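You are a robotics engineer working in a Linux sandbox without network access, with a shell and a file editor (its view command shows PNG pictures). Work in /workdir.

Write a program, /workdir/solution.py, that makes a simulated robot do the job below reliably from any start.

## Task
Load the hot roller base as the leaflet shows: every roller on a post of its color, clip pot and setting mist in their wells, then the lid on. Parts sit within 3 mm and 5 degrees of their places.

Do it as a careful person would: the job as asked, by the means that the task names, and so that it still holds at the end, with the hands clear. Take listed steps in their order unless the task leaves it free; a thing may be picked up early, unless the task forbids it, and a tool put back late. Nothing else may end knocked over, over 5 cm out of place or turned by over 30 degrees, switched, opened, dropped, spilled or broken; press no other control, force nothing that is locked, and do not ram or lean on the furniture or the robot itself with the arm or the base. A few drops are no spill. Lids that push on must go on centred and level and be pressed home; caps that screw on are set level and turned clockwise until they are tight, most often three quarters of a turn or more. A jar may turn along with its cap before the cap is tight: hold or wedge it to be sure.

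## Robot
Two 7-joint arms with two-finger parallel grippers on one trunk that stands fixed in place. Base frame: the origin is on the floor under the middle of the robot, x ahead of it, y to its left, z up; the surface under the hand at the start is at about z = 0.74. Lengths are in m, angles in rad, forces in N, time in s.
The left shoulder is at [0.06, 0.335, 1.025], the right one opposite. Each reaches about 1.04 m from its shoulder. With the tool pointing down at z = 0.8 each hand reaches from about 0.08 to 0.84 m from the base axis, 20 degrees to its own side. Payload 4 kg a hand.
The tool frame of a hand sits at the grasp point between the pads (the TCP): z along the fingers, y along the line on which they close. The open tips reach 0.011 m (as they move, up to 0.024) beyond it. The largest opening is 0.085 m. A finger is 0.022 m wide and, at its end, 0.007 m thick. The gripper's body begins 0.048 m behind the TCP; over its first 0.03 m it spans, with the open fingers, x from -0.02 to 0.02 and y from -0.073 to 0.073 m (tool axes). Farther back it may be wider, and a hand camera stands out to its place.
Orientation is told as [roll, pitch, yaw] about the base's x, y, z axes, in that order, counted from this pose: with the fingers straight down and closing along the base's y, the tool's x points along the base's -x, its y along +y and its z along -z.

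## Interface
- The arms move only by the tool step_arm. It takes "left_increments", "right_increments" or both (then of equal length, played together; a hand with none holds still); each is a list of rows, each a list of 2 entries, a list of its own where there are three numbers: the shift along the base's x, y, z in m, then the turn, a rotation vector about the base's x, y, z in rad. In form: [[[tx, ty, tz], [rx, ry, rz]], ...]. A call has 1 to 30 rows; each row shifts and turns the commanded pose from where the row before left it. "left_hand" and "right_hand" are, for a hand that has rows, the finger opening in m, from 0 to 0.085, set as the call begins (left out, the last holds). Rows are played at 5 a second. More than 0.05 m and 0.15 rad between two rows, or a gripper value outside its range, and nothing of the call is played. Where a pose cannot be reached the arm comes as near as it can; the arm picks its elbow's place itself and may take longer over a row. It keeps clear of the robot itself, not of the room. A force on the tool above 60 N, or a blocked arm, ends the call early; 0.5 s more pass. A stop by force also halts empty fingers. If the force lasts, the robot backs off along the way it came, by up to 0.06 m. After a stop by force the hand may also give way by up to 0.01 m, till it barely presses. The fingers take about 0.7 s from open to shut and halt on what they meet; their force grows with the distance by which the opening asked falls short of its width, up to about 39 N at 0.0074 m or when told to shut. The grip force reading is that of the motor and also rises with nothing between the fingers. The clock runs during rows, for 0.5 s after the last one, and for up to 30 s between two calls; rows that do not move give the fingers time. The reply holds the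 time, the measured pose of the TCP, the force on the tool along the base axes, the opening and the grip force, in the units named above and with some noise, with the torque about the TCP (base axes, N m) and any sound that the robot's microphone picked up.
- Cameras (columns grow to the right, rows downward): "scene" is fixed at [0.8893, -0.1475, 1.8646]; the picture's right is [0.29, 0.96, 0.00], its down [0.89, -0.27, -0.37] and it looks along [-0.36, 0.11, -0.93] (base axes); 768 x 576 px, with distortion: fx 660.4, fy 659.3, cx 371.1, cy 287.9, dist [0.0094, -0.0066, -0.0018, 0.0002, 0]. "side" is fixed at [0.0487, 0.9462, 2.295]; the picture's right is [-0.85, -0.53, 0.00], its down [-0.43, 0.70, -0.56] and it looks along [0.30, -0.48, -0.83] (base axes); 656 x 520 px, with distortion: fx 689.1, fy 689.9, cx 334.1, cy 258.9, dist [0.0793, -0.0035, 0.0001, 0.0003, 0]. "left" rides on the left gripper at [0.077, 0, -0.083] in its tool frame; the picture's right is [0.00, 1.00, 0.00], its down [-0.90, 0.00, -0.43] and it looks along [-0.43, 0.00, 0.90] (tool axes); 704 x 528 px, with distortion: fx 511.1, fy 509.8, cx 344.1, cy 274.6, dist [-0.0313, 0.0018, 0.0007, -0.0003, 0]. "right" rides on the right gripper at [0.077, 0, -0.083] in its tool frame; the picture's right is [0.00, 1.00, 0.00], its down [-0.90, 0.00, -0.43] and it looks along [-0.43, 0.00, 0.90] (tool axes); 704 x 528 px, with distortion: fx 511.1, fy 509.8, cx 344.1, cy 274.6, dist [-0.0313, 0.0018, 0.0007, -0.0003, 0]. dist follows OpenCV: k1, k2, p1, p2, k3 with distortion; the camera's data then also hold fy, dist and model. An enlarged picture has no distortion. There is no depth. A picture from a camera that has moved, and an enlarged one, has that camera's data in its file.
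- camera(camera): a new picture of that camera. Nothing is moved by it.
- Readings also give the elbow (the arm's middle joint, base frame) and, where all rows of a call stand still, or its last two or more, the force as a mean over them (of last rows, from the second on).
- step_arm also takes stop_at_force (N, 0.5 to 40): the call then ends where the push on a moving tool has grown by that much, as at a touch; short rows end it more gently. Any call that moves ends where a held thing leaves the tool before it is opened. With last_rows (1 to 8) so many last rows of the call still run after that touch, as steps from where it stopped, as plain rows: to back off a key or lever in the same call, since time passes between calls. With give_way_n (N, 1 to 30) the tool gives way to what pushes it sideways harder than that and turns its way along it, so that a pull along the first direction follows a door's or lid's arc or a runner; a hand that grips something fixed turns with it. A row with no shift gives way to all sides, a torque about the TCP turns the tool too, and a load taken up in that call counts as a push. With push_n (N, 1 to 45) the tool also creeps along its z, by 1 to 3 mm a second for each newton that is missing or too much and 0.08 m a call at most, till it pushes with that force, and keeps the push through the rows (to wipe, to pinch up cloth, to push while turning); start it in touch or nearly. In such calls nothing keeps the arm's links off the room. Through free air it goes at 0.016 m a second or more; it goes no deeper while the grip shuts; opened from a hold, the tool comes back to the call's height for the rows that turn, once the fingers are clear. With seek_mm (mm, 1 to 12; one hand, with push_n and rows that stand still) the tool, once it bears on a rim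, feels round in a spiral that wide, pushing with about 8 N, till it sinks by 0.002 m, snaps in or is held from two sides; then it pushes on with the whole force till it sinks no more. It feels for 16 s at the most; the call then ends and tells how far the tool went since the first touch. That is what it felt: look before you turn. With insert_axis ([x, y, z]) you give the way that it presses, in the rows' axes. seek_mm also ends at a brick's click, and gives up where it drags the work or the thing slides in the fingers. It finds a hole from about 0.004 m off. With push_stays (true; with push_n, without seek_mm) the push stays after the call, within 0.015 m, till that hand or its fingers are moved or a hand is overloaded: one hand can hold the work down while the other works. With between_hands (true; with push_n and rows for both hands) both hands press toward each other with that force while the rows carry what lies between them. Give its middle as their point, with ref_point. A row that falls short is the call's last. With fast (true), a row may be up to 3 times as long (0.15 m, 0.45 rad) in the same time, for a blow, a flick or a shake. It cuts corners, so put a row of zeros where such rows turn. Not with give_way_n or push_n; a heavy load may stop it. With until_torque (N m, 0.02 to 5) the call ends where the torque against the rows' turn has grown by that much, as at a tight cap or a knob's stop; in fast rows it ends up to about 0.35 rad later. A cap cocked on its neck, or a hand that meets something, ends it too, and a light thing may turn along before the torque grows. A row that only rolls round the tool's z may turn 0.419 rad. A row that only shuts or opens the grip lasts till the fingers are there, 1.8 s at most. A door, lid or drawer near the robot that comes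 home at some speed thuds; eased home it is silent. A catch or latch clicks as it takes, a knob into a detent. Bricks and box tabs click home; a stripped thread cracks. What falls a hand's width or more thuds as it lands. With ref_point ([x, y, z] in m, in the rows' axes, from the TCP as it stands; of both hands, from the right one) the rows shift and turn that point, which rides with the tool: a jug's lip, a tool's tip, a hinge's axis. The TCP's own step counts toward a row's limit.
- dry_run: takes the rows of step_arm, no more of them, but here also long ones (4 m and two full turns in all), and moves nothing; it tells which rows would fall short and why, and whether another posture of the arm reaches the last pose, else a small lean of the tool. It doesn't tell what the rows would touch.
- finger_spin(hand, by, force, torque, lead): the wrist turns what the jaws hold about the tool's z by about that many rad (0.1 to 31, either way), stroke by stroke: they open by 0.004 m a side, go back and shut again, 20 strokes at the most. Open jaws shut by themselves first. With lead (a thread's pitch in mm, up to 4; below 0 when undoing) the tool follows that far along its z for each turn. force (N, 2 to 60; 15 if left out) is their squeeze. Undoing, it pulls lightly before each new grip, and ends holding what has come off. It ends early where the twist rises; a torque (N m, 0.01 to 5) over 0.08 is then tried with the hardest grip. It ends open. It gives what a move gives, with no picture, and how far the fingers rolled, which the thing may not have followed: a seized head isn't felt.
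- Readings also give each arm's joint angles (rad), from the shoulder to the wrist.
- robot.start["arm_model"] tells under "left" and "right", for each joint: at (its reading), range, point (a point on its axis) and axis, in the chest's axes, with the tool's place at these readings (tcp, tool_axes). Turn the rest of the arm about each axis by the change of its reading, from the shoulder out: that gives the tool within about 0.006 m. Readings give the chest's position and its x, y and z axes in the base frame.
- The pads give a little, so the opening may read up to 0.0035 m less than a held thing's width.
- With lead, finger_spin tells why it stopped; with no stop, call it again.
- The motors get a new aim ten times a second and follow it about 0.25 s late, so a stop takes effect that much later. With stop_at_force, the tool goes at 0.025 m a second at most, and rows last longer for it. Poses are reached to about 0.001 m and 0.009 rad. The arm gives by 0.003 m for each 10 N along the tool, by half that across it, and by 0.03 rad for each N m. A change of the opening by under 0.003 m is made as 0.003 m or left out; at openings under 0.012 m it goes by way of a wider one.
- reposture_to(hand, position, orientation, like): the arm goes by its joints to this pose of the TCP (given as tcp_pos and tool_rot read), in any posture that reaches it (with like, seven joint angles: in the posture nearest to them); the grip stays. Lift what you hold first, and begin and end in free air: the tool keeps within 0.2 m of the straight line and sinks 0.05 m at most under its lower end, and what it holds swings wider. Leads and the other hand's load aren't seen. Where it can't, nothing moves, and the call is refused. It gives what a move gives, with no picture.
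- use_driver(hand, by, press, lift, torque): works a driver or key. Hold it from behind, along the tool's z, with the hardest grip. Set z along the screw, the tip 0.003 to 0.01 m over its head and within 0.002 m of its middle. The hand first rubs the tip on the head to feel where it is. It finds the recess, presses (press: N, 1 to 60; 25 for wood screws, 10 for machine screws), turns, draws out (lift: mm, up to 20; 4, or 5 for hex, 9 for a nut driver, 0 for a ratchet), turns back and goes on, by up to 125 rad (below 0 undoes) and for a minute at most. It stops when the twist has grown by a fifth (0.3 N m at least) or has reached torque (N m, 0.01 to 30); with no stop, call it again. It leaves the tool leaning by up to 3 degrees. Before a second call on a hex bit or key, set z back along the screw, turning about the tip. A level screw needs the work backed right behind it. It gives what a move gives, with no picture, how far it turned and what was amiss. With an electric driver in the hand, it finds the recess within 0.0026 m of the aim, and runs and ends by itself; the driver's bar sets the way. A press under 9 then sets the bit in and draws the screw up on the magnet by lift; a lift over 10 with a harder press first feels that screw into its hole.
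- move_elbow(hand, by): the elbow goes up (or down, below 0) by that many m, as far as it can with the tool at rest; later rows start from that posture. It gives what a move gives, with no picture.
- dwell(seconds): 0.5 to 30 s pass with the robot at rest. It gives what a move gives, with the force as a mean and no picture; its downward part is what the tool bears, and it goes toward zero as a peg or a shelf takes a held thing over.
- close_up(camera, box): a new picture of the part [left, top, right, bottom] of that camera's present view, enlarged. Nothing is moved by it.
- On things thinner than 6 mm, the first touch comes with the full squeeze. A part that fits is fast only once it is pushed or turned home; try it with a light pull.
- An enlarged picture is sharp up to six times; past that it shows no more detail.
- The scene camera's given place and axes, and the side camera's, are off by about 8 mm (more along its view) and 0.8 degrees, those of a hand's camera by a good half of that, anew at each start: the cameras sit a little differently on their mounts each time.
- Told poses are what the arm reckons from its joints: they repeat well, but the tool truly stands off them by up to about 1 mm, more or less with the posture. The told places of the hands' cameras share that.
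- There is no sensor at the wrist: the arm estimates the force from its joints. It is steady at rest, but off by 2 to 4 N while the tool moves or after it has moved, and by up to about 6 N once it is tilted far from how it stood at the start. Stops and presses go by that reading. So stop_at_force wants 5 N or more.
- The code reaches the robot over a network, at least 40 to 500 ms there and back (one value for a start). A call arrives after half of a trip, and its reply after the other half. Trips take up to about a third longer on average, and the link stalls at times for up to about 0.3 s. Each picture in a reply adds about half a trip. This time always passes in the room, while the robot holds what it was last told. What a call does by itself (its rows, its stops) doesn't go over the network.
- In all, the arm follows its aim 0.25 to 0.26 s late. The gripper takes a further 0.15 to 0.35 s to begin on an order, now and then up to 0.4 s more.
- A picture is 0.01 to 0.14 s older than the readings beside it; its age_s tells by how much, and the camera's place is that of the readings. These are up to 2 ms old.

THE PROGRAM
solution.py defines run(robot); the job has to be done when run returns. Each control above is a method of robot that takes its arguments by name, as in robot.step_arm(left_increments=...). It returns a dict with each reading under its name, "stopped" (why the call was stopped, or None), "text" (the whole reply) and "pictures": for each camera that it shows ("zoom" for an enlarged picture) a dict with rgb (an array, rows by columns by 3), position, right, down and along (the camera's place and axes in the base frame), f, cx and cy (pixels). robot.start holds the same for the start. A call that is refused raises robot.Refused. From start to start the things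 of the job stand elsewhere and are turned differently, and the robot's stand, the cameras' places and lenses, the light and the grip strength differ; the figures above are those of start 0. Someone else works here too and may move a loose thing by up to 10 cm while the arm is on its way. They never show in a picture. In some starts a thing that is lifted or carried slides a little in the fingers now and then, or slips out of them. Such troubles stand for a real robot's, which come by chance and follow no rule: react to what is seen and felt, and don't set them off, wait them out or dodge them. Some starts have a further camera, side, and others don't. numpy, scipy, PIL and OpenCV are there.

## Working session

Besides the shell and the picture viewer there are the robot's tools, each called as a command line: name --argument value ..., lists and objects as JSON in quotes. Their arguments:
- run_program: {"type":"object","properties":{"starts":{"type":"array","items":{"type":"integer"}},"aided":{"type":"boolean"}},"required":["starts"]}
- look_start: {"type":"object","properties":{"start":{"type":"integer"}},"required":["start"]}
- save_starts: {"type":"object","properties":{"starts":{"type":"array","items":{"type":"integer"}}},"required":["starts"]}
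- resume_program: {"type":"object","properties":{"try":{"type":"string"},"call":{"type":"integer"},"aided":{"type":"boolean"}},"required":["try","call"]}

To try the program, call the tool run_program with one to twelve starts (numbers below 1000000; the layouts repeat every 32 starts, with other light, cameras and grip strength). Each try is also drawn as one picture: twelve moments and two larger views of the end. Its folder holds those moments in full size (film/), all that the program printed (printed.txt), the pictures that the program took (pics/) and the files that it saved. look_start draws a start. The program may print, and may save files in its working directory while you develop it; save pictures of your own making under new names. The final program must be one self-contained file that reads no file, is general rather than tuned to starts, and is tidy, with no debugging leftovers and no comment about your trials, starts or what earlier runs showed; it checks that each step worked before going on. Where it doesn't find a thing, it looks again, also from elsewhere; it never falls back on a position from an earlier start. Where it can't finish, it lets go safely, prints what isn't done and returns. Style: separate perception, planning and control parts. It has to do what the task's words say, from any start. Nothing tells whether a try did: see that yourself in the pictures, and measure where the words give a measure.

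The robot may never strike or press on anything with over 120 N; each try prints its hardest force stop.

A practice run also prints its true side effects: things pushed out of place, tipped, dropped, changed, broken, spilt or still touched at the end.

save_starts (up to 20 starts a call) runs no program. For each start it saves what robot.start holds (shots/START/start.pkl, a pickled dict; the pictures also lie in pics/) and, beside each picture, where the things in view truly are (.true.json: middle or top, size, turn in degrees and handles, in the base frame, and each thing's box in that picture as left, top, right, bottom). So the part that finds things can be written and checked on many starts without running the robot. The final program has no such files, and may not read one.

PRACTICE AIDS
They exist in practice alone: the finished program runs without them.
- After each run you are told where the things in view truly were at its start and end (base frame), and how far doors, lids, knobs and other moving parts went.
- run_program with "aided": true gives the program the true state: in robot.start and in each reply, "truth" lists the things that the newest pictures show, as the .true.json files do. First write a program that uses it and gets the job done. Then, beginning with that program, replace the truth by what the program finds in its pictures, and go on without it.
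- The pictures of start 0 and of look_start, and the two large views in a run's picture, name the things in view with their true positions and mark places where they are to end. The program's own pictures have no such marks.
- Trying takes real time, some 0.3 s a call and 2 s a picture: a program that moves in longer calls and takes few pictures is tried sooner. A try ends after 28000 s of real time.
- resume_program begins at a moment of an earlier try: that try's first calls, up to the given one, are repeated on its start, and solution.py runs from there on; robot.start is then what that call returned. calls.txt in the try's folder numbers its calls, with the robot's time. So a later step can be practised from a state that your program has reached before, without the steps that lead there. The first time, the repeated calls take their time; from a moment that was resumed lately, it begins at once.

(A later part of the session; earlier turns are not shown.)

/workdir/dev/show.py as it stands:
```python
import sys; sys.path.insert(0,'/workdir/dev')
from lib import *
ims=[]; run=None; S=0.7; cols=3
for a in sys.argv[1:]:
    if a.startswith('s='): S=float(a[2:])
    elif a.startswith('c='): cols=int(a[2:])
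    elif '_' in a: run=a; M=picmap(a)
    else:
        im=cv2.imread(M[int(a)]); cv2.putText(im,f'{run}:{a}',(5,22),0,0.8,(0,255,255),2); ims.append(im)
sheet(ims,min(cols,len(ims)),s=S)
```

View /workdir/dev/t.png

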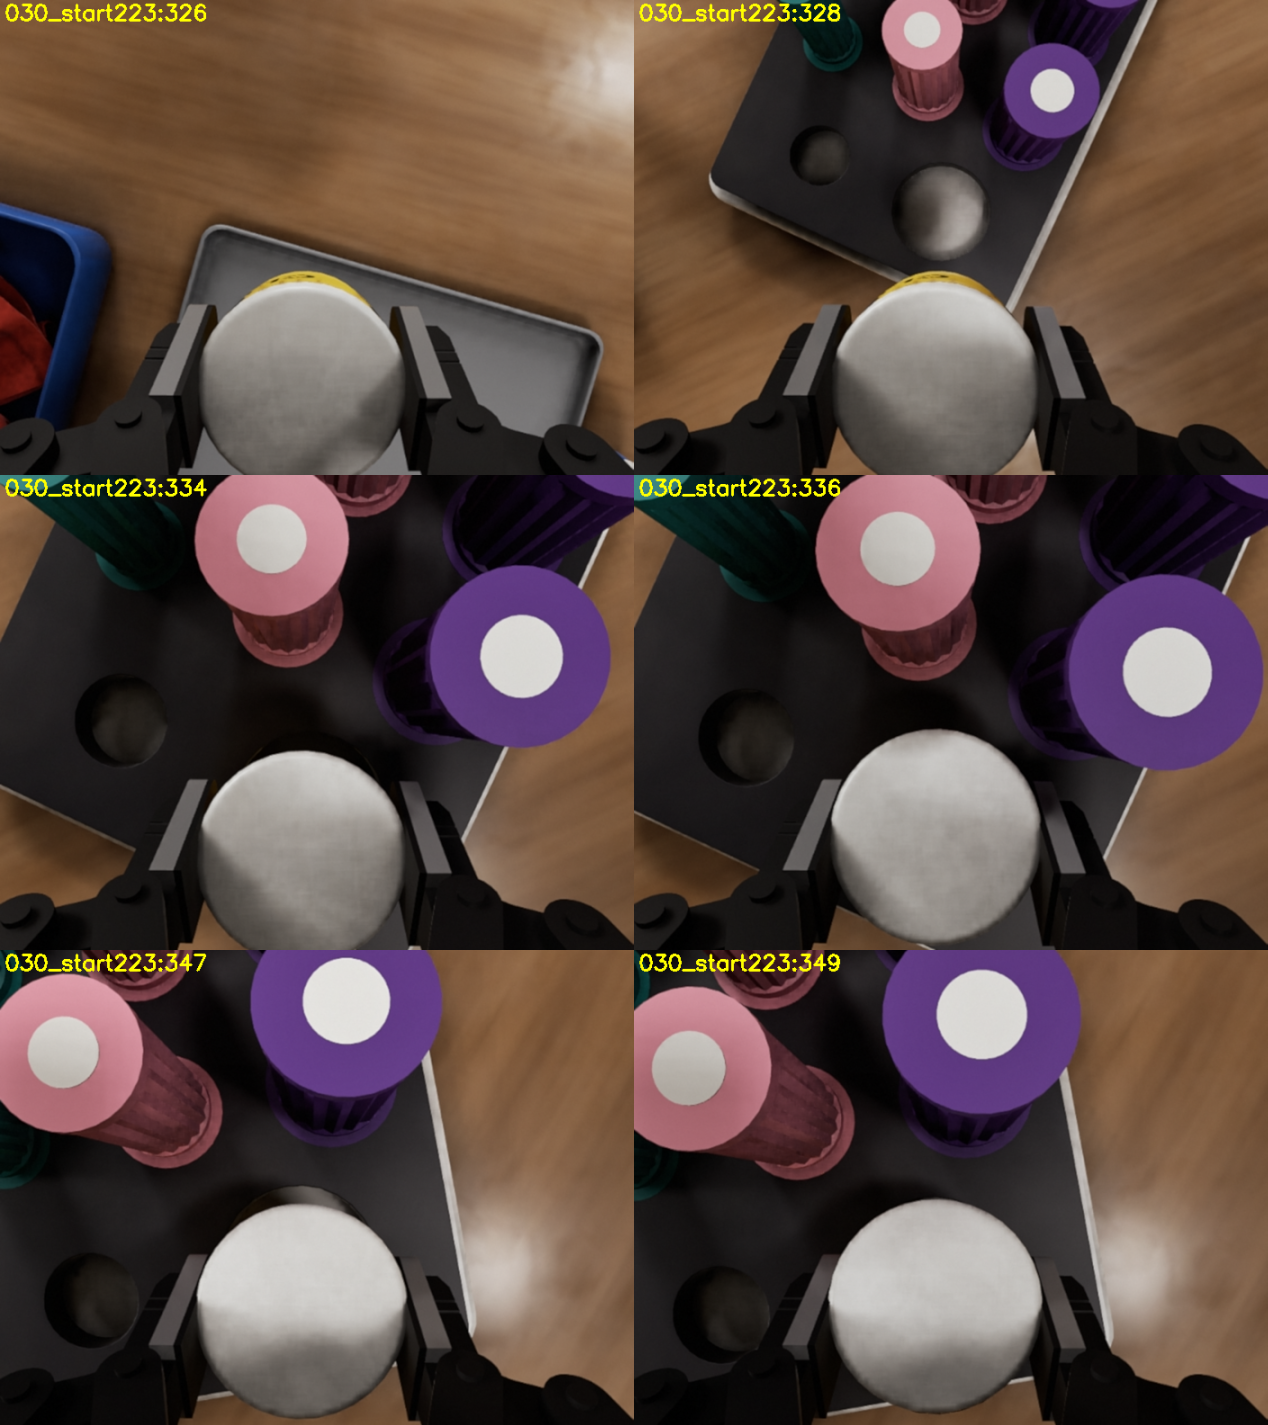

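```bash
cd /workdir; cat src/a_model.py; cat dev/lib.py
```

```text
"""Load a hot roller base as its leaflet shows.

The order is the leaflet's: large, medium and small rollers, clip pot, setting mist, lid.
The file has five parts: the model of the set and of the hand, perception, planning,
control, and the job that ties them together. Lengths are in m, angles in rad.
"""
from contextlib import suppress
from dataclasses import dataclass, field, replace
from functools import lru_cache
from itertools import product

import cv2
import numpy as np
from scipy.optimize import least_squares
from scipy.spatial.transform import Rotation

# ======================================================================================
# Model: geometry, the parts of the set, the hand
# ======================================================================================

UP = np.array([0.0, 0.0, 1.0])
deg = np.radians


def unit(vector):
    return vector / np.maximum(np.linalg.norm(vector, axis=-1, keepdims=True), 1e-12)


def wrap(angle, middle=0.0, period=2 * np.pi):
    """The equivalent angle that lies nearest to middle."""
    return (angle - middle + period / 2) % period - period / 2 + middle


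def turn(rotation_vector):
    return Rotation.from_rotvec(rotation_vector).as_matrix()


def spokes(count):
    """Level unit vectors, evenly spread round the z axis."""
    angle = np.arange(count) * 2 * np.pi / count
    return np.c_[np.cos(angle), np.sin(angle), np.zeros(count)]


def column(radius, low, high):
    """Points round the ends of an upright cylinder."""
    return np.vstack([radius * spokes(16) + UP * z for z in (low, high)])


def block(half, low, high):
    """The corners of an upright box."""
    return np.array([[x * half[0], y * half[1], z] for x in (1, -1) for y in (1, -1) for z in (low, high)])


def frames_along(axes):
    """For each direction, axes that have it as their z, with y level."""
    y = unit(np.cross(UP, axes) + [0, 1e-9, 0])
    return np.stack([np.cross(y, axes), y, axes], -1)


class Pose:
    """A frame: its origin p and its axes, the columns of R."""

    def __init__(self, p, R=None):
        self.p = np.array(p, float)
        self.R = np.eye(3) if R is None else np.array(R, float)

    @classmethod
    def level(cls, p, yaw):
        return cls(p, turn(UP * yaw))

    @classmethod
    def along(cls, p, axis):
        return cls(p, frames_along(axis))

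    def __matmul__(self, other):
        return Pose(self.apply(other.p), self.R @ other.R)

    def inverse(self):
        return Pose(-self.p @ self.R, self.R.T)

    def apply(self, points):
        return np.asarray(points, float) @ self.R.T + self.p

    def local(self, points):
        return (np.asarray(points, float) - self.p) @ self.R

    def shifted(self, shift):
        return Pose(self.p + shift, self.R)

    def at_height(self, z):
        return Pose([self.p[0], self.p[1], z], self.R)

    def angle_to(self, other):
        return Rotation.from_matrix(self.R.T @ other.R).magnitude()

    @property
    def axis(self):
        return self.R[:, 2]

    @property
    def yaw(self):
        return np.arctan2(self.R[1, 0], self.R[0, 0])

    @property
    def lean(self):
        return np.arccos(np.clip(self.R[2, 2], -1, 1))


@dataclass(frozen=True, eq=False)
class Kind:
    """A round part. Its frame sits in the middle of its top, z pointing up its axis."""
    name: str
    colour: str
    radius: float
    height: float
    mark: float         # radius of the white dot or cap on top
    cap: float          # height of that cap; 0 for a printed dot
    grip: float         # how far under the top the hand takes it
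    post: float         # radius of the post that it goes on; 0 for a well
    bands: tuple = ()   # (from, to, radius, colour) down the axis, unless it is a plain roller

    @property
    def sections(self):
        return self.bands or ((0.0, self.height, self.radius, self.colour),)


LARGE = Kind("large roller", "purple", 0.0185, 0.062, 0.0085, 0.0, 0.008, 0.009)
MEDIUM = Kind("medium roller", "pink", 0.0155, 0.062, 0.0071, 0.0, 0.008, 0.007)
SMALL = Kind("small roller", "teal", 0.0125, 0.062, 0.00575, 0.0, 0.008, 0.005)
POT = Kind("clip pot", "yellow", 0.025, 0.048, 0.0245, 0.006, 0.004, 0.0,
           ((0.0, 0.007, 0.0245, "white"), (0.008, 0.042, 0.025, "yellow"), (0.042, 0.048, 0.0245, "yellow")))
MIST = Kind("setting mist", "blue", 0.015, 0.072, 0.0099, 0.0165, 0.020, 0.0,
            ((0.0, 0.017, 0.010, "white"), (0.018, 0.0255, 0.0147, "blue"),
             (0.0255, 0.048, 0.015, "white"), (0.048, 0.071, 0.0147, "blue")))
CAP_ROUNDING = 0.002
KINDS = (LARGE, MEDIUM, SMALL, POT, MIST)

# The base's frame sits in the middle of its dark deck, x pointing toward the wells.
TABLE_GUESS = 0.74
TRAY_FLOOR = 0.004
DECK_HEIGHT = 0.046
DECK_STEP = 0.012
DECK_HALF = np.array([0.150, 0.085])
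BASE_HALF = np.array([0.158, 0.093])
POST_HEIGHT = 0.048
RING_MARGIN = 0.003
WELL_MARGIN = 0.001

# The lid's frame sits in the middle of its handle's top, x along the handle.
LID_HEIGHT = 0.108
LID_HALF = np.array([0.1555, 0.0905])
LID_WALL = 0.0028
LID_SHOULDER = 0.030
HANDLE_HALF = np.array([0.0278, 0.0068])
HANDLE_HEIGHT = 0.0224
LID_ON_BASE = Pose([0, 0, LID_HEIGHT - DECK_STEP])


@dataclass(frozen=True, eq=False)
class Slot:
    """A post or a well of the base."""
    kind: Kind
    x: float
    y: float

    @property
    def mouth(self):
        return np.array([self.x, self.y, 0.0])

    @property
    def entry(self):
        """Height over the deck at which a part's foot first meets the slot."""
        return POST_HEIGHT if self.kind.post else 0.0

    @property
    def seat(self):
        """Where the top of a seated part is."""
        return self.mouth + UP * (self.kind.height - (0.0 if self.kind.post else DECK_STEP))


SLOTS = tuple(Slot(kind, x, y) for kind, y in ((LARGE, 0.055), (MEDIUM, 0.0), (SMALL, -0.055))
              for x in (-0.112, -0.056, 0.0, 0.056)) + (Slot(POT, 0.1128, 0.0342), Slot(MIST, 0.1128, -0.0358))


@dataclass(eq=False)
class Thing:
    """A loose round part, with how far off the camera was that told its pose."""
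    kind: Kind
    pose: Pose
    distance: float = 1.0

    @property
    def upright(self):
        return self.pose.lean < deg(12)

    @property
    def middle(self):
        return self.pose.apply(-UP * self.kind.height / 2)


@dataclass
class Load:
    """What a hand carries: a round part, or the lid if it is of no kind."""
    kind: Kind
    hold: Pose      # in the tool's frame
    origin: Pose    # where it was taken from

    def hull(self, tool):
        """Points round it, when the tool is at this pose."""
        if self.kind is None:
            return (tool @ self.hold).apply(block(LID_HALF, -LID_HEIGHT, -HANDLE_HEIGHT))
        return (tool @ self.hold).apply(column(self.kind.radius, -self.kind.height, 0))


@dataclass
class Scene:
    """What is known of the table."""
    base: Pose = None
    lid: Pose = None
    filled: set = field(default_factory=set)
    things: list = field(default_factory=list)
    clutter: np.ndarray = field(default_factory=lambda: np.zeros((0, 4)))
    back: float = np.inf    # how far ahead the set is laid out; the leaflet stands behind it

    @property
    def table(self):
        return TABLE_GUESS if self.base is None else self.base.p[2] - DECK_HEIGHT

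    def loose(self, kind):
        return [thing for thing in self.things if thing.kind is kind]

    def open_slots(self, kind):
        return [slot for slot in SLOTS if slot.kind is kind and slot not in self.filled]

    def next_slot(self, kind):
        """The far ones are filled first."""
        return max(self.open_slots(kind), key=lambda slot: self.base.apply(slot.mouth)[0], default=None)

    def without(self, thing):
        return replace(self, things=[other for other in self.things if other is not thing])

    def missing(self, kind):
        return len(self.open_slots(kind)) > len(self.loose(kind))

    def strays(self):
        """Loose parts that lie on their side or head, or have got onto the base."""
        return [thing for thing in self.things if not thing.upright or self.on_base(thing.middle)]

    def on_base(self, point, margin=0.0):
        return np.all(np.abs(self.base.local(point)[:2]) < BASE_HALF + margin)

    def before_leaflet(self, points, beyond=0.0):
        """Whether these points stay in front of the leaflet, which leans back behind the set and behind beyond."""
        height = points[:, 2] - self.table
        return not np.any((points[:, 0] > max(self.back + 0.02, beyond) + 0.25 * height) & (height < 0.25)
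                          & (np.abs(points[:, 1] - self.base.p[1]) < 0.27))

    def floor(self, point):
        """How high the surface under a point may be."""
        return self.base.p[2] if self.on_base(point) else self.table + TRAY_FLOOR

    def base_columns(self):
        """Posts and seated parts as rows of x, y, top, radius."""
        rows = []
        for slot in SLOTS:
            if slot in self.filled:
                rows.append([*self.base.apply(slot.seat), slot.kind.radius])
            elif slot.kind.post:
                rows.append([*self.base.apply(slot.mouth + UP * POST_HEIGHT), slot.kind.post])
        return np.array(rows)

    def loose_columns(self, without=None):
        """Loose parts as rows of x, y, top, radius; one that lies takes several rows."""
        rows = []
        for thing in self.things:
            kind = thing.kind
            if thing is without:
                continue
            if thing.upright:
                rows.append([*thing.pose.p, kind.radius])
                continue
            for depth in np.linspace(0.003, kind.height - 0.003, 5):
                rows.append([*(thing.pose.apply(-UP * depth) + UP * kind.radius), kind.radius])
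        return np.array(rows).reshape(-1, 4)


FULL_OPENING = 0.085
CAMERA_IN_TOOL = Pose([0.077, 0.0, -0.083], Rotation.from_euler("YZ", deg([-25.5, 90])).as_matrix())
FINGERS_DOWN = np.diag([1.0, -1.0, -1.0])


def tool_axes(heading, tilt, roll=0.0):
    """Tool axes with the camera toward heading and the fingers leaning that way by tilt."""
    return Rotation.from_euler("ZXY", [heading, roll, -tilt]).as_matrix() @ FINGERS_DOWN


def tool_angles(axes):
    heading, roll, pitch = Rotation.from_matrix(axes @ FINGERS_DOWN).as_euler("ZXY")
    return np.array([heading, -pitch, roll])


def finger_reach(opening):
    """How far the finger tips stand beyond the grasp point."""
    return np.interp(opening, [0, 0.025, 0.04, 0.06, 0.085], [0.024, 0.023, 0.0215, 0.018, 0.011])


def finger_slabs(opening):
    """One finger as slabs: (half width in x, inner y, outer y, z) from its tip back."""
    y, z = opening / 2, finger_reach(opening)
    return np.array([[0.011, y, y + 0.007, z], [0.011, y, y + 0.008, z - 0.006],
                     [0.012, y, y + 0.0135, z - 0.008], [0.0135, y, y + 0.016, z - 0.030],
                     [0.0135, y, y + 0.028, z - 0.040], [0.019, y, y + 0.033, z - 0.050],
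                     [0.020, 0.01, 0.058 + 0.35 * y, -0.070]])
import sys,os,glob,json,pickle,time
sys.path.insert(0,'/workdir/dev')
src=''.join(open(f).read() for f in sorted(glob.glob('/workdir/src/[a-e]_*.py')))
open('/tmp/core_mod.py','w').write(src); sys.path.insert(0,'/tmp')
from core_mod import *
from io_ import load
def mkview(f,mount=np.zeros(6),gains=np.ones(3,np.float32),opening=0.085):
    return View(load(f),mount,gains,opening)
def pics(run,cam): return [f for f in sorted(glob.glob(f'/workdir/runs/{run}/pics/*_{cam}.png')) if '/000_' not in f]
def truth(s):
    th={}
    for f in glob.glob(f'/workdir/shots/{s%32}/pics/*.true.json'):
        for t in json.load(open(f))['things']: th[(t['name'],tuple(t['centre']))]=t
    return list(th.values())
def draw(view,pose,outline,im=None,col=(0,255,0)):
    im=np.clip(view.rgb[:,:,::-1],0,255).astype(np.uint8).copy() if im is None else im
    for e in outline(pose.local(view.pose.p)):
        for u,v in view.project(pose.apply(e.points)): cv2.circle(im,(int(round(u)),int(round(v))),1,col,-1)
    return im
def sheet(ims,cols,out='/workdir/dev/t.png',s=1.0):
    ims=[cv2.resize(i,None,fx=s,fy=s,interpolation=cv2.INTER_AREA) for i in ims]
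    while len(ims)%cols: ims.append(ims[0]*0)
    cv2.imwrite(out,np.vstack([np.hstack(ims[i:i+cols]) for i in range(0,len(ims),cols)]))
def picmap(run):
    d='/workdir/runs/'+run
    calls=[int(l.split()[0]) for l in open(d+'/calls.txt') if l.strip().endswith('camera')]
    fs=[f for f in sorted(glob.glob(d+'/pics/*.png'),key=lambda f:int(os.path.basename(f).split('_')[0])) if '/000_' not in f]
    return dict(zip(calls,fs))
import re
def parse(run):
    """yield dict per camera call: n, side, mount, gains, gap, lines"""
    d='/workdir/runs/'+run; M=picmap(run)
    mount={'left':np.zeros(6),'right':np.zeros(6)}; gains={s:np.ones(3,np.float32) for s in mount}; gap={'left':0.085,'right':0.085}
    out={}; side=None
    for l in open(d+'/log.txt'):
        m=re.match(r'\[\s*(\d+)\s+([\d.]+)\] (.*)',l)
        if not m: continue
        n,txt=int(m[1]),m[3]
        if txt.startswith('camera'):
            side=txt.split()[1]
            if n in M: out[n]=dict(n=n,side=side,mount=mount[side],gains=gains[side],gap=gap[side],lines=[],file=M[n],run=run)
        elif txt[:2] in('l ','r '):
            g=re.search(r'gap ([\d.]+)',txt)
            if g: gap['left' if txt[0]=='l' else 'right']=float(g[1])
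        else:
            t=txt.strip()
            if t.startswith('white_balance'): gains[side]=np.float32(re.search(r'\((.*?)\)',t)[1].split())
            if t.startswith('solve_mount'): mount[side]=np.array(re.search(r'\((.*?)\)',t)[1].split(),float)/1000
            if n in out: out[n]['lines'].append(t)
    return out
def vw(c): return mkview(c['file'],c['mount'],c['gains'],c['gap'])
def nums(t,i=0): return np.array(re.findall(r'\(([-\d. ]+)\)',t)[i].split(),float)
KIND={k.name:k for k in KINDS}
def calib(run, side):
    """mount, gains, base from a run's own calibration pictures"""
    f=f'/tmp/calib_{run}_{side}.pkl'
    if os.path.exists(f): return pickle.load(open(f,'rb'))
    fs=pics(run,side)[:7]; P=[load(x) for x in fs]; g=white_balance(P[1:6]); sc=Scene(); found=[]
    for p in P[:6]:
        v=View(p,np.zeros(6),g,0.085); fit=find_base(v,sc,True)
        if fit and fit.hits.sum()>150: found.append((v,fit.pose))
    m,b,e=solve_mount(*zip(*found)); r=(m,g,(b.p,b.R)); pickle.dump(r,open(f,'wb')); return r
def marks(v,pose,outline,reach=0.0006,gain=1.0):
    im=np.clip(v.rgb[:,:,::-1]*gain,0,255).astype(np.uint8).copy()
    for e in outline(pose.local(v.pose.p)):
        if not len(e.points): continue
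        pts,nr,px,good=find_edge(v,pose,e,reach)
        for (u,w),q,g in zip(v.project(pose.apply(pts)),px,good):
            cv2.circle(im,(int(round(u)),int(round(w))),1,(0,255,0) if g else (0,0,255),-1)
    return im
```

```bash
cd /workdir; grep camera runs/030_start230/calls.txt | awk '{printf "%s ",$1}' | fold -w 200; echo; python3 dev/show.py 030_start230 338 344 350 352 363 365 444 446 452 454 465 467 s=0.65 c=3
```

```text
4 6 8 12 16 18 22 26 29 32 36 40 44 48 52 54 57 59 61 64 66 68 70 76 77 81 84 86 88 91 93 99 100 104 107 109 111 114 116 122 123 127 130 132 134 137 139 144 145 149 152 154 156 159 161 167 168 172 175
 177 179 182 184 190 191 195 198 200 202 205 207 213 214 218 221 223 225 228 230 234 235 239 242 244 246 249 251 256 257 261 264 266 268 271 273 279 280 284 287 289 291 294 296 302 303 307 310 312 314
 317 319 323 324 328 331 333 335 338 340 342 344 350 352 355 357 363 365 368 370 375 377 380 382 388 391 401 404 407 411 415 417 419 422 424 430 434 437 439 441 444 446 452 454 457 459 465 467 470 472
 477 479 482 484 489 491 494 504 508 511 516 518 520 523 525 531 535 539 543 546 549 551 559 560 565 576 579 582 
```

View /workdir/dev/t.png

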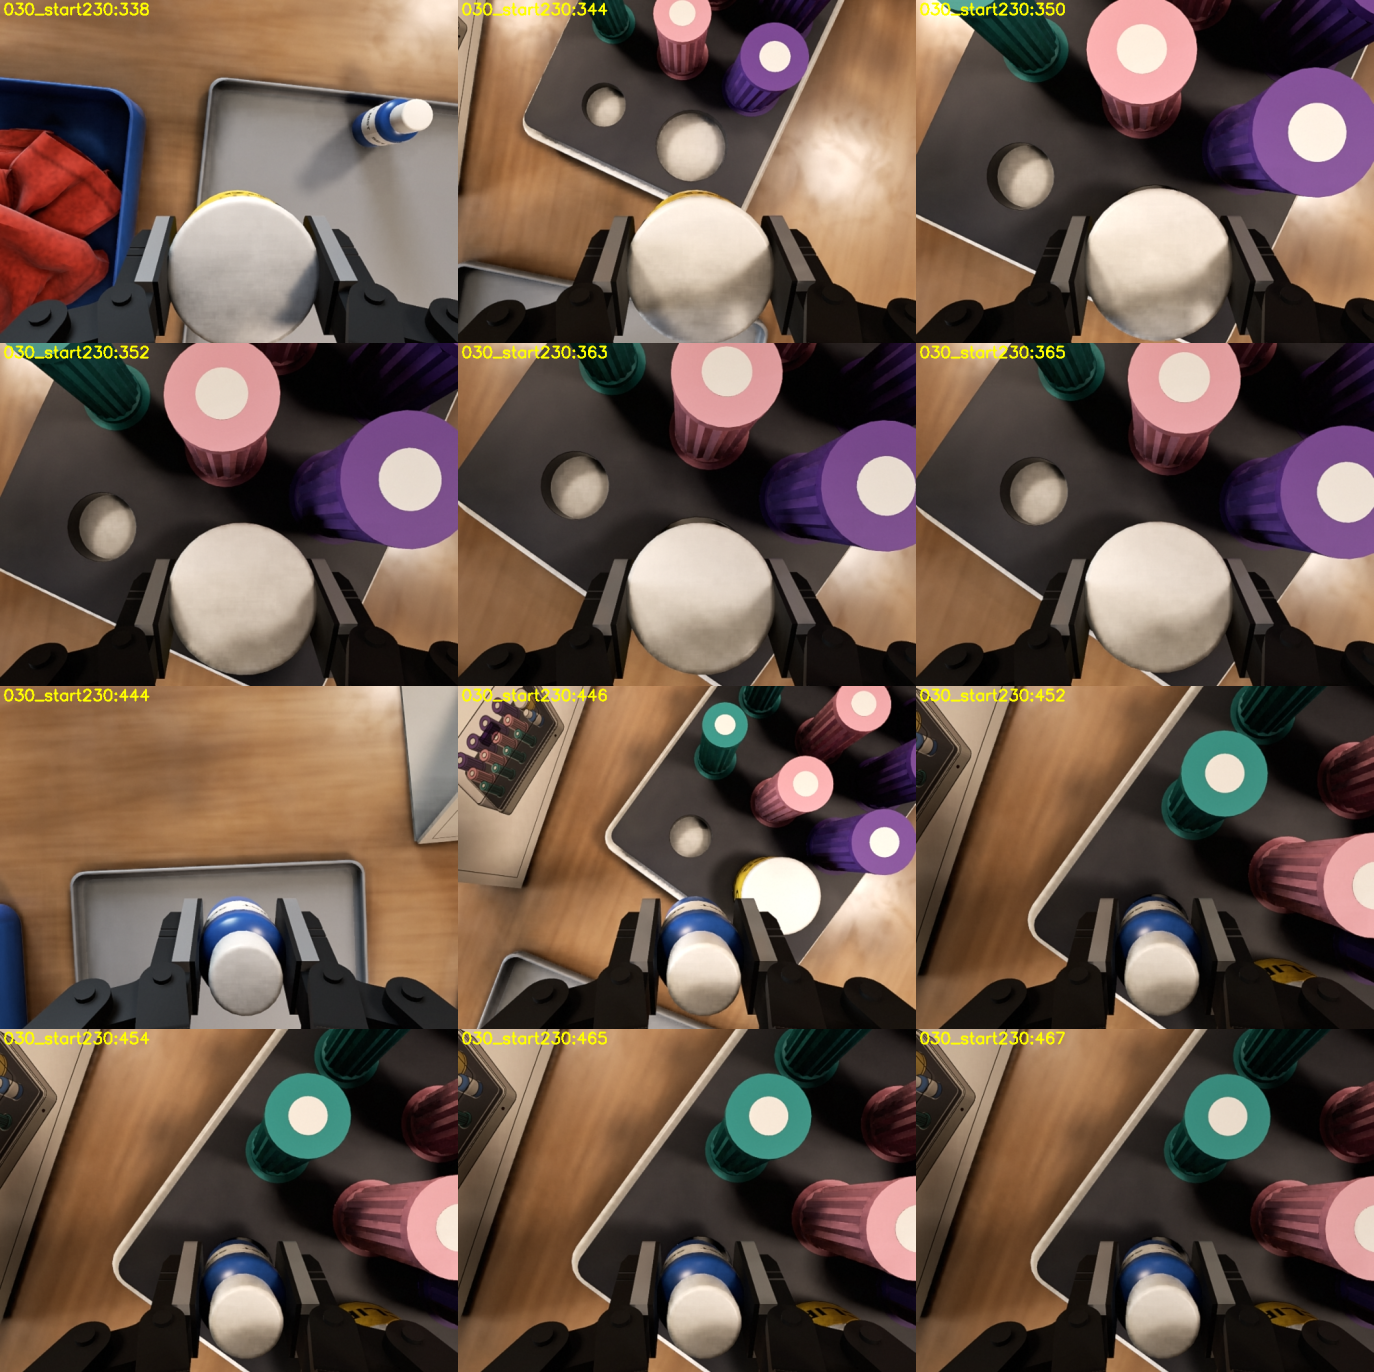

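```bash
cd /workdir; grep -n "^def \|^class " src/b_perception.py; sed -n '/^def track_held_top/,/^def slot_is_filled/p' src/b_perception.py | head -150
```

```text
19:def has_colour(rgb, colour):
36:def contrast(rgb, colour):
40:def disc(radius):
44:def white_balance(pictures):
57:class Lens:
93:class View(Lens):
150:class Edge:
176:def circle(centre, radius, colour, count=48):
180:def rectangle(half, z, colour, corner, spacing):
191:def behind_columns(eye, points, columns):
204:def find_edge(view, pose, edge, reach):
241:class Fit:
251:def fit_outline(views, outline, guess, freedom, reaches, axes=np.eye(3), columns=None):
299:def base_outline(filled):
316:def track_base(view, scene, guess, shift, free_tilt=False):
325:def base_has_moved(view, scene):
331:def find_base(view, scene, free_tilt=False):
364:def solve_mount(views, bases):
391:def part_hull(kind, pose, margin=0.0):
395:def top_outline(kind, mark):
411:def whole_outline(kind):
422:def paint(view, kind, pose):
434:def colour_match(view, kind, pose):
441:def fit_tops(view, kind, top, shift):
450:def track_top(view, kind, top, shift):
463:def white_discs(rgb, free, radius, framed):
484:def find_standing(view, level):
505:def note_things(scene, view):
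532:def slot_is_filled(view, base, slot):
543:def fit_in_fingers(view, outline, guess, swing, reaches):
548:def track_held_top(view, kind, expected):
566:def track_held(view, kind, expected):
576:def has_slid(view, kind, expected):
584:def find_clutter(view, level):
598:def find_bare_spots(view, level):
611:def colour_evidence(view, scene, colour, on_base):
639:def find_patches(view, scene, kind):
657:def coloured_skin(kind):
673:class Silhouettes:
720:def dot_contrast(views, kind, pose, columns):
732:def shows_label(views, kind, pose):
738:def locate_part(views, scene, kind, place):
758:def find_on_deck(views, scene):
772:def follow_fallen(view, scene, thing):
784:def handle_hull(pose, margin=0.0):
788:def lid_outline(eye):
797:def track_lid(views, guess, shift, free_tilt=False):
805:def track_held_lid(view, expected):
816:def handle_outline(eye):
820:def find_handles(view, height):
832:def find_lid(view, height):
843:def locate_lid(views, sighting, guess):
def track_held_top(view, kind, expected):
    """Fit the top of a part between the fingers. Only a roller's dot tells a swing, and only a clear one."""
    outline = top_outline(kind, kind.mark)
    best = fit_in_fingers(view, outline, expected, deg(5), [0.003, 0.0015, 0.0006])
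    if best.support(0) < 0.6:
        for slide in (-0.005, 0.0, 0.006, 0.013):
            for swing in deg([0, -15, 15]):
                rotation = turn(view.tool.R[:, 1] * swing)
                top = view.tool.p + rotation @ (expected.p - view.tool.p - expected.axis * slide)
                fit = fit_in_fingers(view, outline, Pose(top, rotation @ expected.R), deg(8),
                                     [0.005, 0.003, 0.0015, 0.0006])
                best = max(best, fit, key=lambda item: item.hits.sum())
    if kind.cap or best.pose.axis @ expected.axis > np.cos(deg(4)):
        fit = fit_in_fingers(view, outline, Pose(best.pose.p, expected.R), FIXED, [0.0015, 0.0006])
        return fit if fit.support(0) > 0.5 else best
    return best


def track_held(view, kind, expected):
    """Fit a part between the fingers, down to its foot or its label where these stand out."""
    top = track_held_top(view, kind, expected)
    fits = [fit_in_fingers(view, whole_outline(kind), Pose(top.pose.p, turn(view.tool.R[:, 1] * swing) @ top.pose.R),
                           deg(3), [0.003, 0.0015, 0.0006]) for swing in deg([0, -5, 5, -11, 11] if kind.cap else [0])]
    fits = [fit for fit in fits if fit.support(slice(len(top.hits), None)) > 0.6 and fit.hits[0] > 0.8 * top.hits[0]]
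    best = max(fits, key=lambda fit: fit.hits.sum(), default=top)
    return best if best.pose.axis @ top.pose.axis < np.cos(deg(1.5)) else top


def has_slid(view, kind, expected):
    """Whether a held part's top has left the place between the fingers where it was."""
    fit = track_held_top(view, kind, expected)
    shift = view.project(fit.pose.p) - view.project(expected.p)
    return (fit.support(0) < 0.5 or np.linalg.norm(shift) > 3 or np.linalg.norm(fit.pose.p - expected.p) > 0.002
            or fit.pose.angle_to(expected) > deg(3))


def find_clutter(view, level):
    """Bins and cloths near the work as rows of x, y, top, radius."""
    points, rgb, free = view.from_above(level + 0.045, 0.003)
    rows = []
    for colours, height in ((("blue",), 0.05), (("red", "yellow"), 0.09)):
        mask = np.any([has_colour(rgb, colour) for colour in colours], 0) & free
        _, labels, stats, _ = cv2.connectedComponentsWithStats(cv2.morphologyEx(
            mask.astype(np.uint8), cv2.MORPH_OPEN, np.ones((3, 3))))
        wide = np.flatnonzero(stats[1:, 2:4].max(1) * 0.003 > 0.1) + 1
        for x, y, _ in points[::3, ::3][np.isin(labels, wide)[::3, ::3]]:
            rows.append([x, y, level + height, 0.006])
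    return np.array(rows).reshape(-1, 4)


def find_bare_spots(view, level):
    """Points at this level round which the view shows no edge of anything."""
    step = 0.002
    points, rgb, free = view.from_above(level, step)
    shades = np.log(cv2.GaussianBlur(rgb, (0, 0), 0.8) + 15)
    ripple = np.abs(shades - cv2.GaussianBlur(shades, (0, 0), 2.5)).max(-1)
    smooth = free & (ripple < max(0.10, 3 * np.median(ripple[free])))
    room = cv2.distanceTransform(np.uint8(smooth), cv2.DIST_L2, 3) * step
    return points[::5, ::5][room[::5, ::5] > 0.032]


# ---- parts that have fallen -----------------------------------------------------------

def colour_evidence(view, scene, colour, on_base):
    """For each pixel: 1 where a colour shows that nothing known explains, -1 where it doesn't
    show and neither shade nor anything known could hide it, else 0."""
    base = scene.base
    bodies = [(thing.kind.colour, part_hull(thing.kind, thing.pose, 0.002)) for thing in scene.things]
    for slot in SLOTS:
        kind = slot.kind
        if slot in scene.filled:
            bodies.append((kind.colour, part_hull(kind, base @ Pose(slot.seat), 0.002)))
        elif kind.post:
            bodies.append((colour, base.apply(slot.mouth + column(kind.post + 0.001, 0, POST_HEIGHT))))
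        if kind.post and kind.colour == colour:
            bodies.append((colour, base.apply(slot.mouth + column(kind.radius + RING_MARGIN + 0.002, 0, 0))))
    if scene.lid is not None:
        bodies.append((colour, handle_hull(scene.lid, 0.003)))
        bodies.append(("pink", scene.lid.apply(block(LID_HALF, -LID_HEIGHT, -HANDLE_HEIGHT))))
    if not on_base:
        bodies.append((None, base.apply(block(BASE_HALF, -DECK_HEIGHT, 0))))
    unexplained, unhidden = view.free.copy(), view.free.copy()
    for own, hull in bodies:
        view.fill(unhidden, hull, 0)
        if own == colour:
            view.fill(unexplained, hull, 0)
    shows = cv2.morphologyEx(np.uint8(view.mask(colour)), cv2.MORPH_CLOSE, disc(4 if colour == "yellow" else 2))
    lit = np.clip(view.rgb.max(-1) / 25 - 0.4, 0.15, 1)
    return np.float32(shows & unexplained) - np.float32((1 - shows) & unhidden) * lit


def find_patches(view, scene, kind):
    """Where a view shows an unexplained patch that could be a part of this kind."""
    scale = view.scale(view.slide_to(view.pose.apply([0, 0, 1]), scene.table))
    mask = np.uint8(colour_evidence(view, scene, kind.colour, True) > 0)
    mask = cv2.morphologyEx(mask, cv2.MORPH_OPEN, disc(0.0035 * scale))
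    _, _, stats, centres = cv2.connectedComponentsWithStats(mask)
    places = []
    for size, area, ray in zip(stats[1:, 2:4].max(1), stats[1:, 4], view.rays(centres)[1:]):
        place = view.slide_to(view.pose.p + ray, scene.base.p[2] + kind.radius)
        if not scene.on_base(place):
            place = view.slide_to(place, scene.table + kind.radius)
        scale = view.scale(place)
        cluttered = np.any(np.linalg.norm(scene.clutter[:, :2] - place[:2], axis=1) < 0.012)
        if size / scale < 0.13 and area / scale ** 2 > 1.2 * kind.radius ** 2 and not cluttered:
            places.append(place)
    return [place for place in places if scene.before_leaflet(place[None], scene.back + 0.08)]


def coloured_skin(kind):
    """Points spread over the coloured surface of a part, and their normals times their areas."""
    ring, points, faces = spokes(16), [], []
    for start, end, radius, colour in kind.sections:
        count = max(2, round((end - start) / 0.007))
        for index in range(count if colour == kind.colour else 0):
            points.append(radius * ring - UP * (start + (index + 0.5) * (end - start) / count))
            faces.append(ring * 2 * np.pi * radius * (end - start) / count)
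    inner = 0.0 if kind.cap else kind.mark
    for depth, outward in [(kind.sections[-1][1], -UP)] + ([] if kind.cap else [(0.0, UP)]):
        for share in (0.25, 0.75):
            points.append(np.sqrt(inner ** 2 + share * (kind.radius ** 2 - inner ** 2)) * ring - UP * depth)
            faces.append(np.tile(outward, (len(ring), 1)) * np.pi * (kind.radius ** 2 - inner ** 2) / 2)
    return np.vstack(points), np.vstack(faces) / len(ring)


class Silhouettes:
    """Tells how well a part would cover the unexplained patches of its colour in some views."""

    def __init__(self, views, scene, kind, place):
        self.views, self.kind = views, kind
        self.maps = [cv2.GaussianBlur(colour_evidence(view, scene, kind.colour, scene.on_base(place, -0.005)),
                                      (0, 0), 0.001 * view.scale(place)) for view in views]
        self.points, self.faces = coloured_skin(kind)
        self.points = self.points + UP * kind.height / 2

    def cover(self, middles, axes):
        """For each pose, the area on its colour less the area off it."""
        frames = np.swapaxes(frames_along(axes), 1, 2)
        points, faces, total = self.points @ frames + middles[:, None], self.faces @ frames, 0
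        for view, image in zip(self.views, self.maps):
            areas = np.maximum(faces @ unit(view.pose.p - middles)[..., None], 0)[..., 0]
            evidence = cv2.remap(image, np.float32(view.project(points)), None, cv2.INTER_LINEAR)
            total = total + np.sum(areas * evidence, 1)
        return total

    def refine(self, middles, axes, floor, shifts, random):
        """Let the best poses breed, with ever smaller changes. Returns the cover, the middle and the axis."""
        for shift in (*shifts, 0):
            lowest = (middles[:, 2] - np.abs(axes[:, 2]) * self.kind.height / 2
                      - self.kind.radius * np.hypot(axes[:, 0], axes[:, 1]))
```

```bash
cd /workdir; cat build.sh; ls src dev; cat src/z* 2>/dev/null | head -150
```

```text
#!/bin/bash
cd /workdir
case "$1" in
  dev) cat src/[a-e]_*.py dev/devtail.py > solution.py;;
  "") cat src/[a-e]_*.py > solution.py;;
  *) cat src/[a-e]_*.py dev/devtail.py dev/$1hook.py > solution.py;;
esac
python3 -c "import ast,sys; ast.parse(open('solution.py').read()); print(len(open('solution.py').readlines()),'lines')"
[ -z "$1" ] && python3 dev/unused.py solution.py; true
dev:
b1.py
b2.py
b3.py
b4.py
b5.py
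ba.py
c1.py
cam0.py
cols.py
devtail.py
drophook.py
ed.py
ev.sh
fitbase.py
h1.py
h2.py
h3.py
h4.py
h5.py
h6.py
h7.py
io_.py
judge.py
k1.py
k2.py
k3.py
k4.py
k5.py
k6.py
k7.py
l1.py
l2.py
l3.py
lg.sh
lib.py
lidhook.py
lidstat.py
m0.npy
m1.png
m2.png
m2.py
m3.png
meas.py
mini.py
mklid.py
mont.py
p1.py
panel.py
prof.py
r1.py
r2.py
rect.py
rect2.py
s1.py
s2.py
s3.py
seathook.py
show.py
swinghook.py
t.png
t1.py
t2.png
t2.py
t3.py
t4.py
t5.py
t6.py
t7.py
t8.py
tile.py
unused.py
w1.py
w2.py
w3.py
w4.py
z.py

src:
a_model.py
b_perception.py
c_planning.py
d_control.py
e_job.py
```

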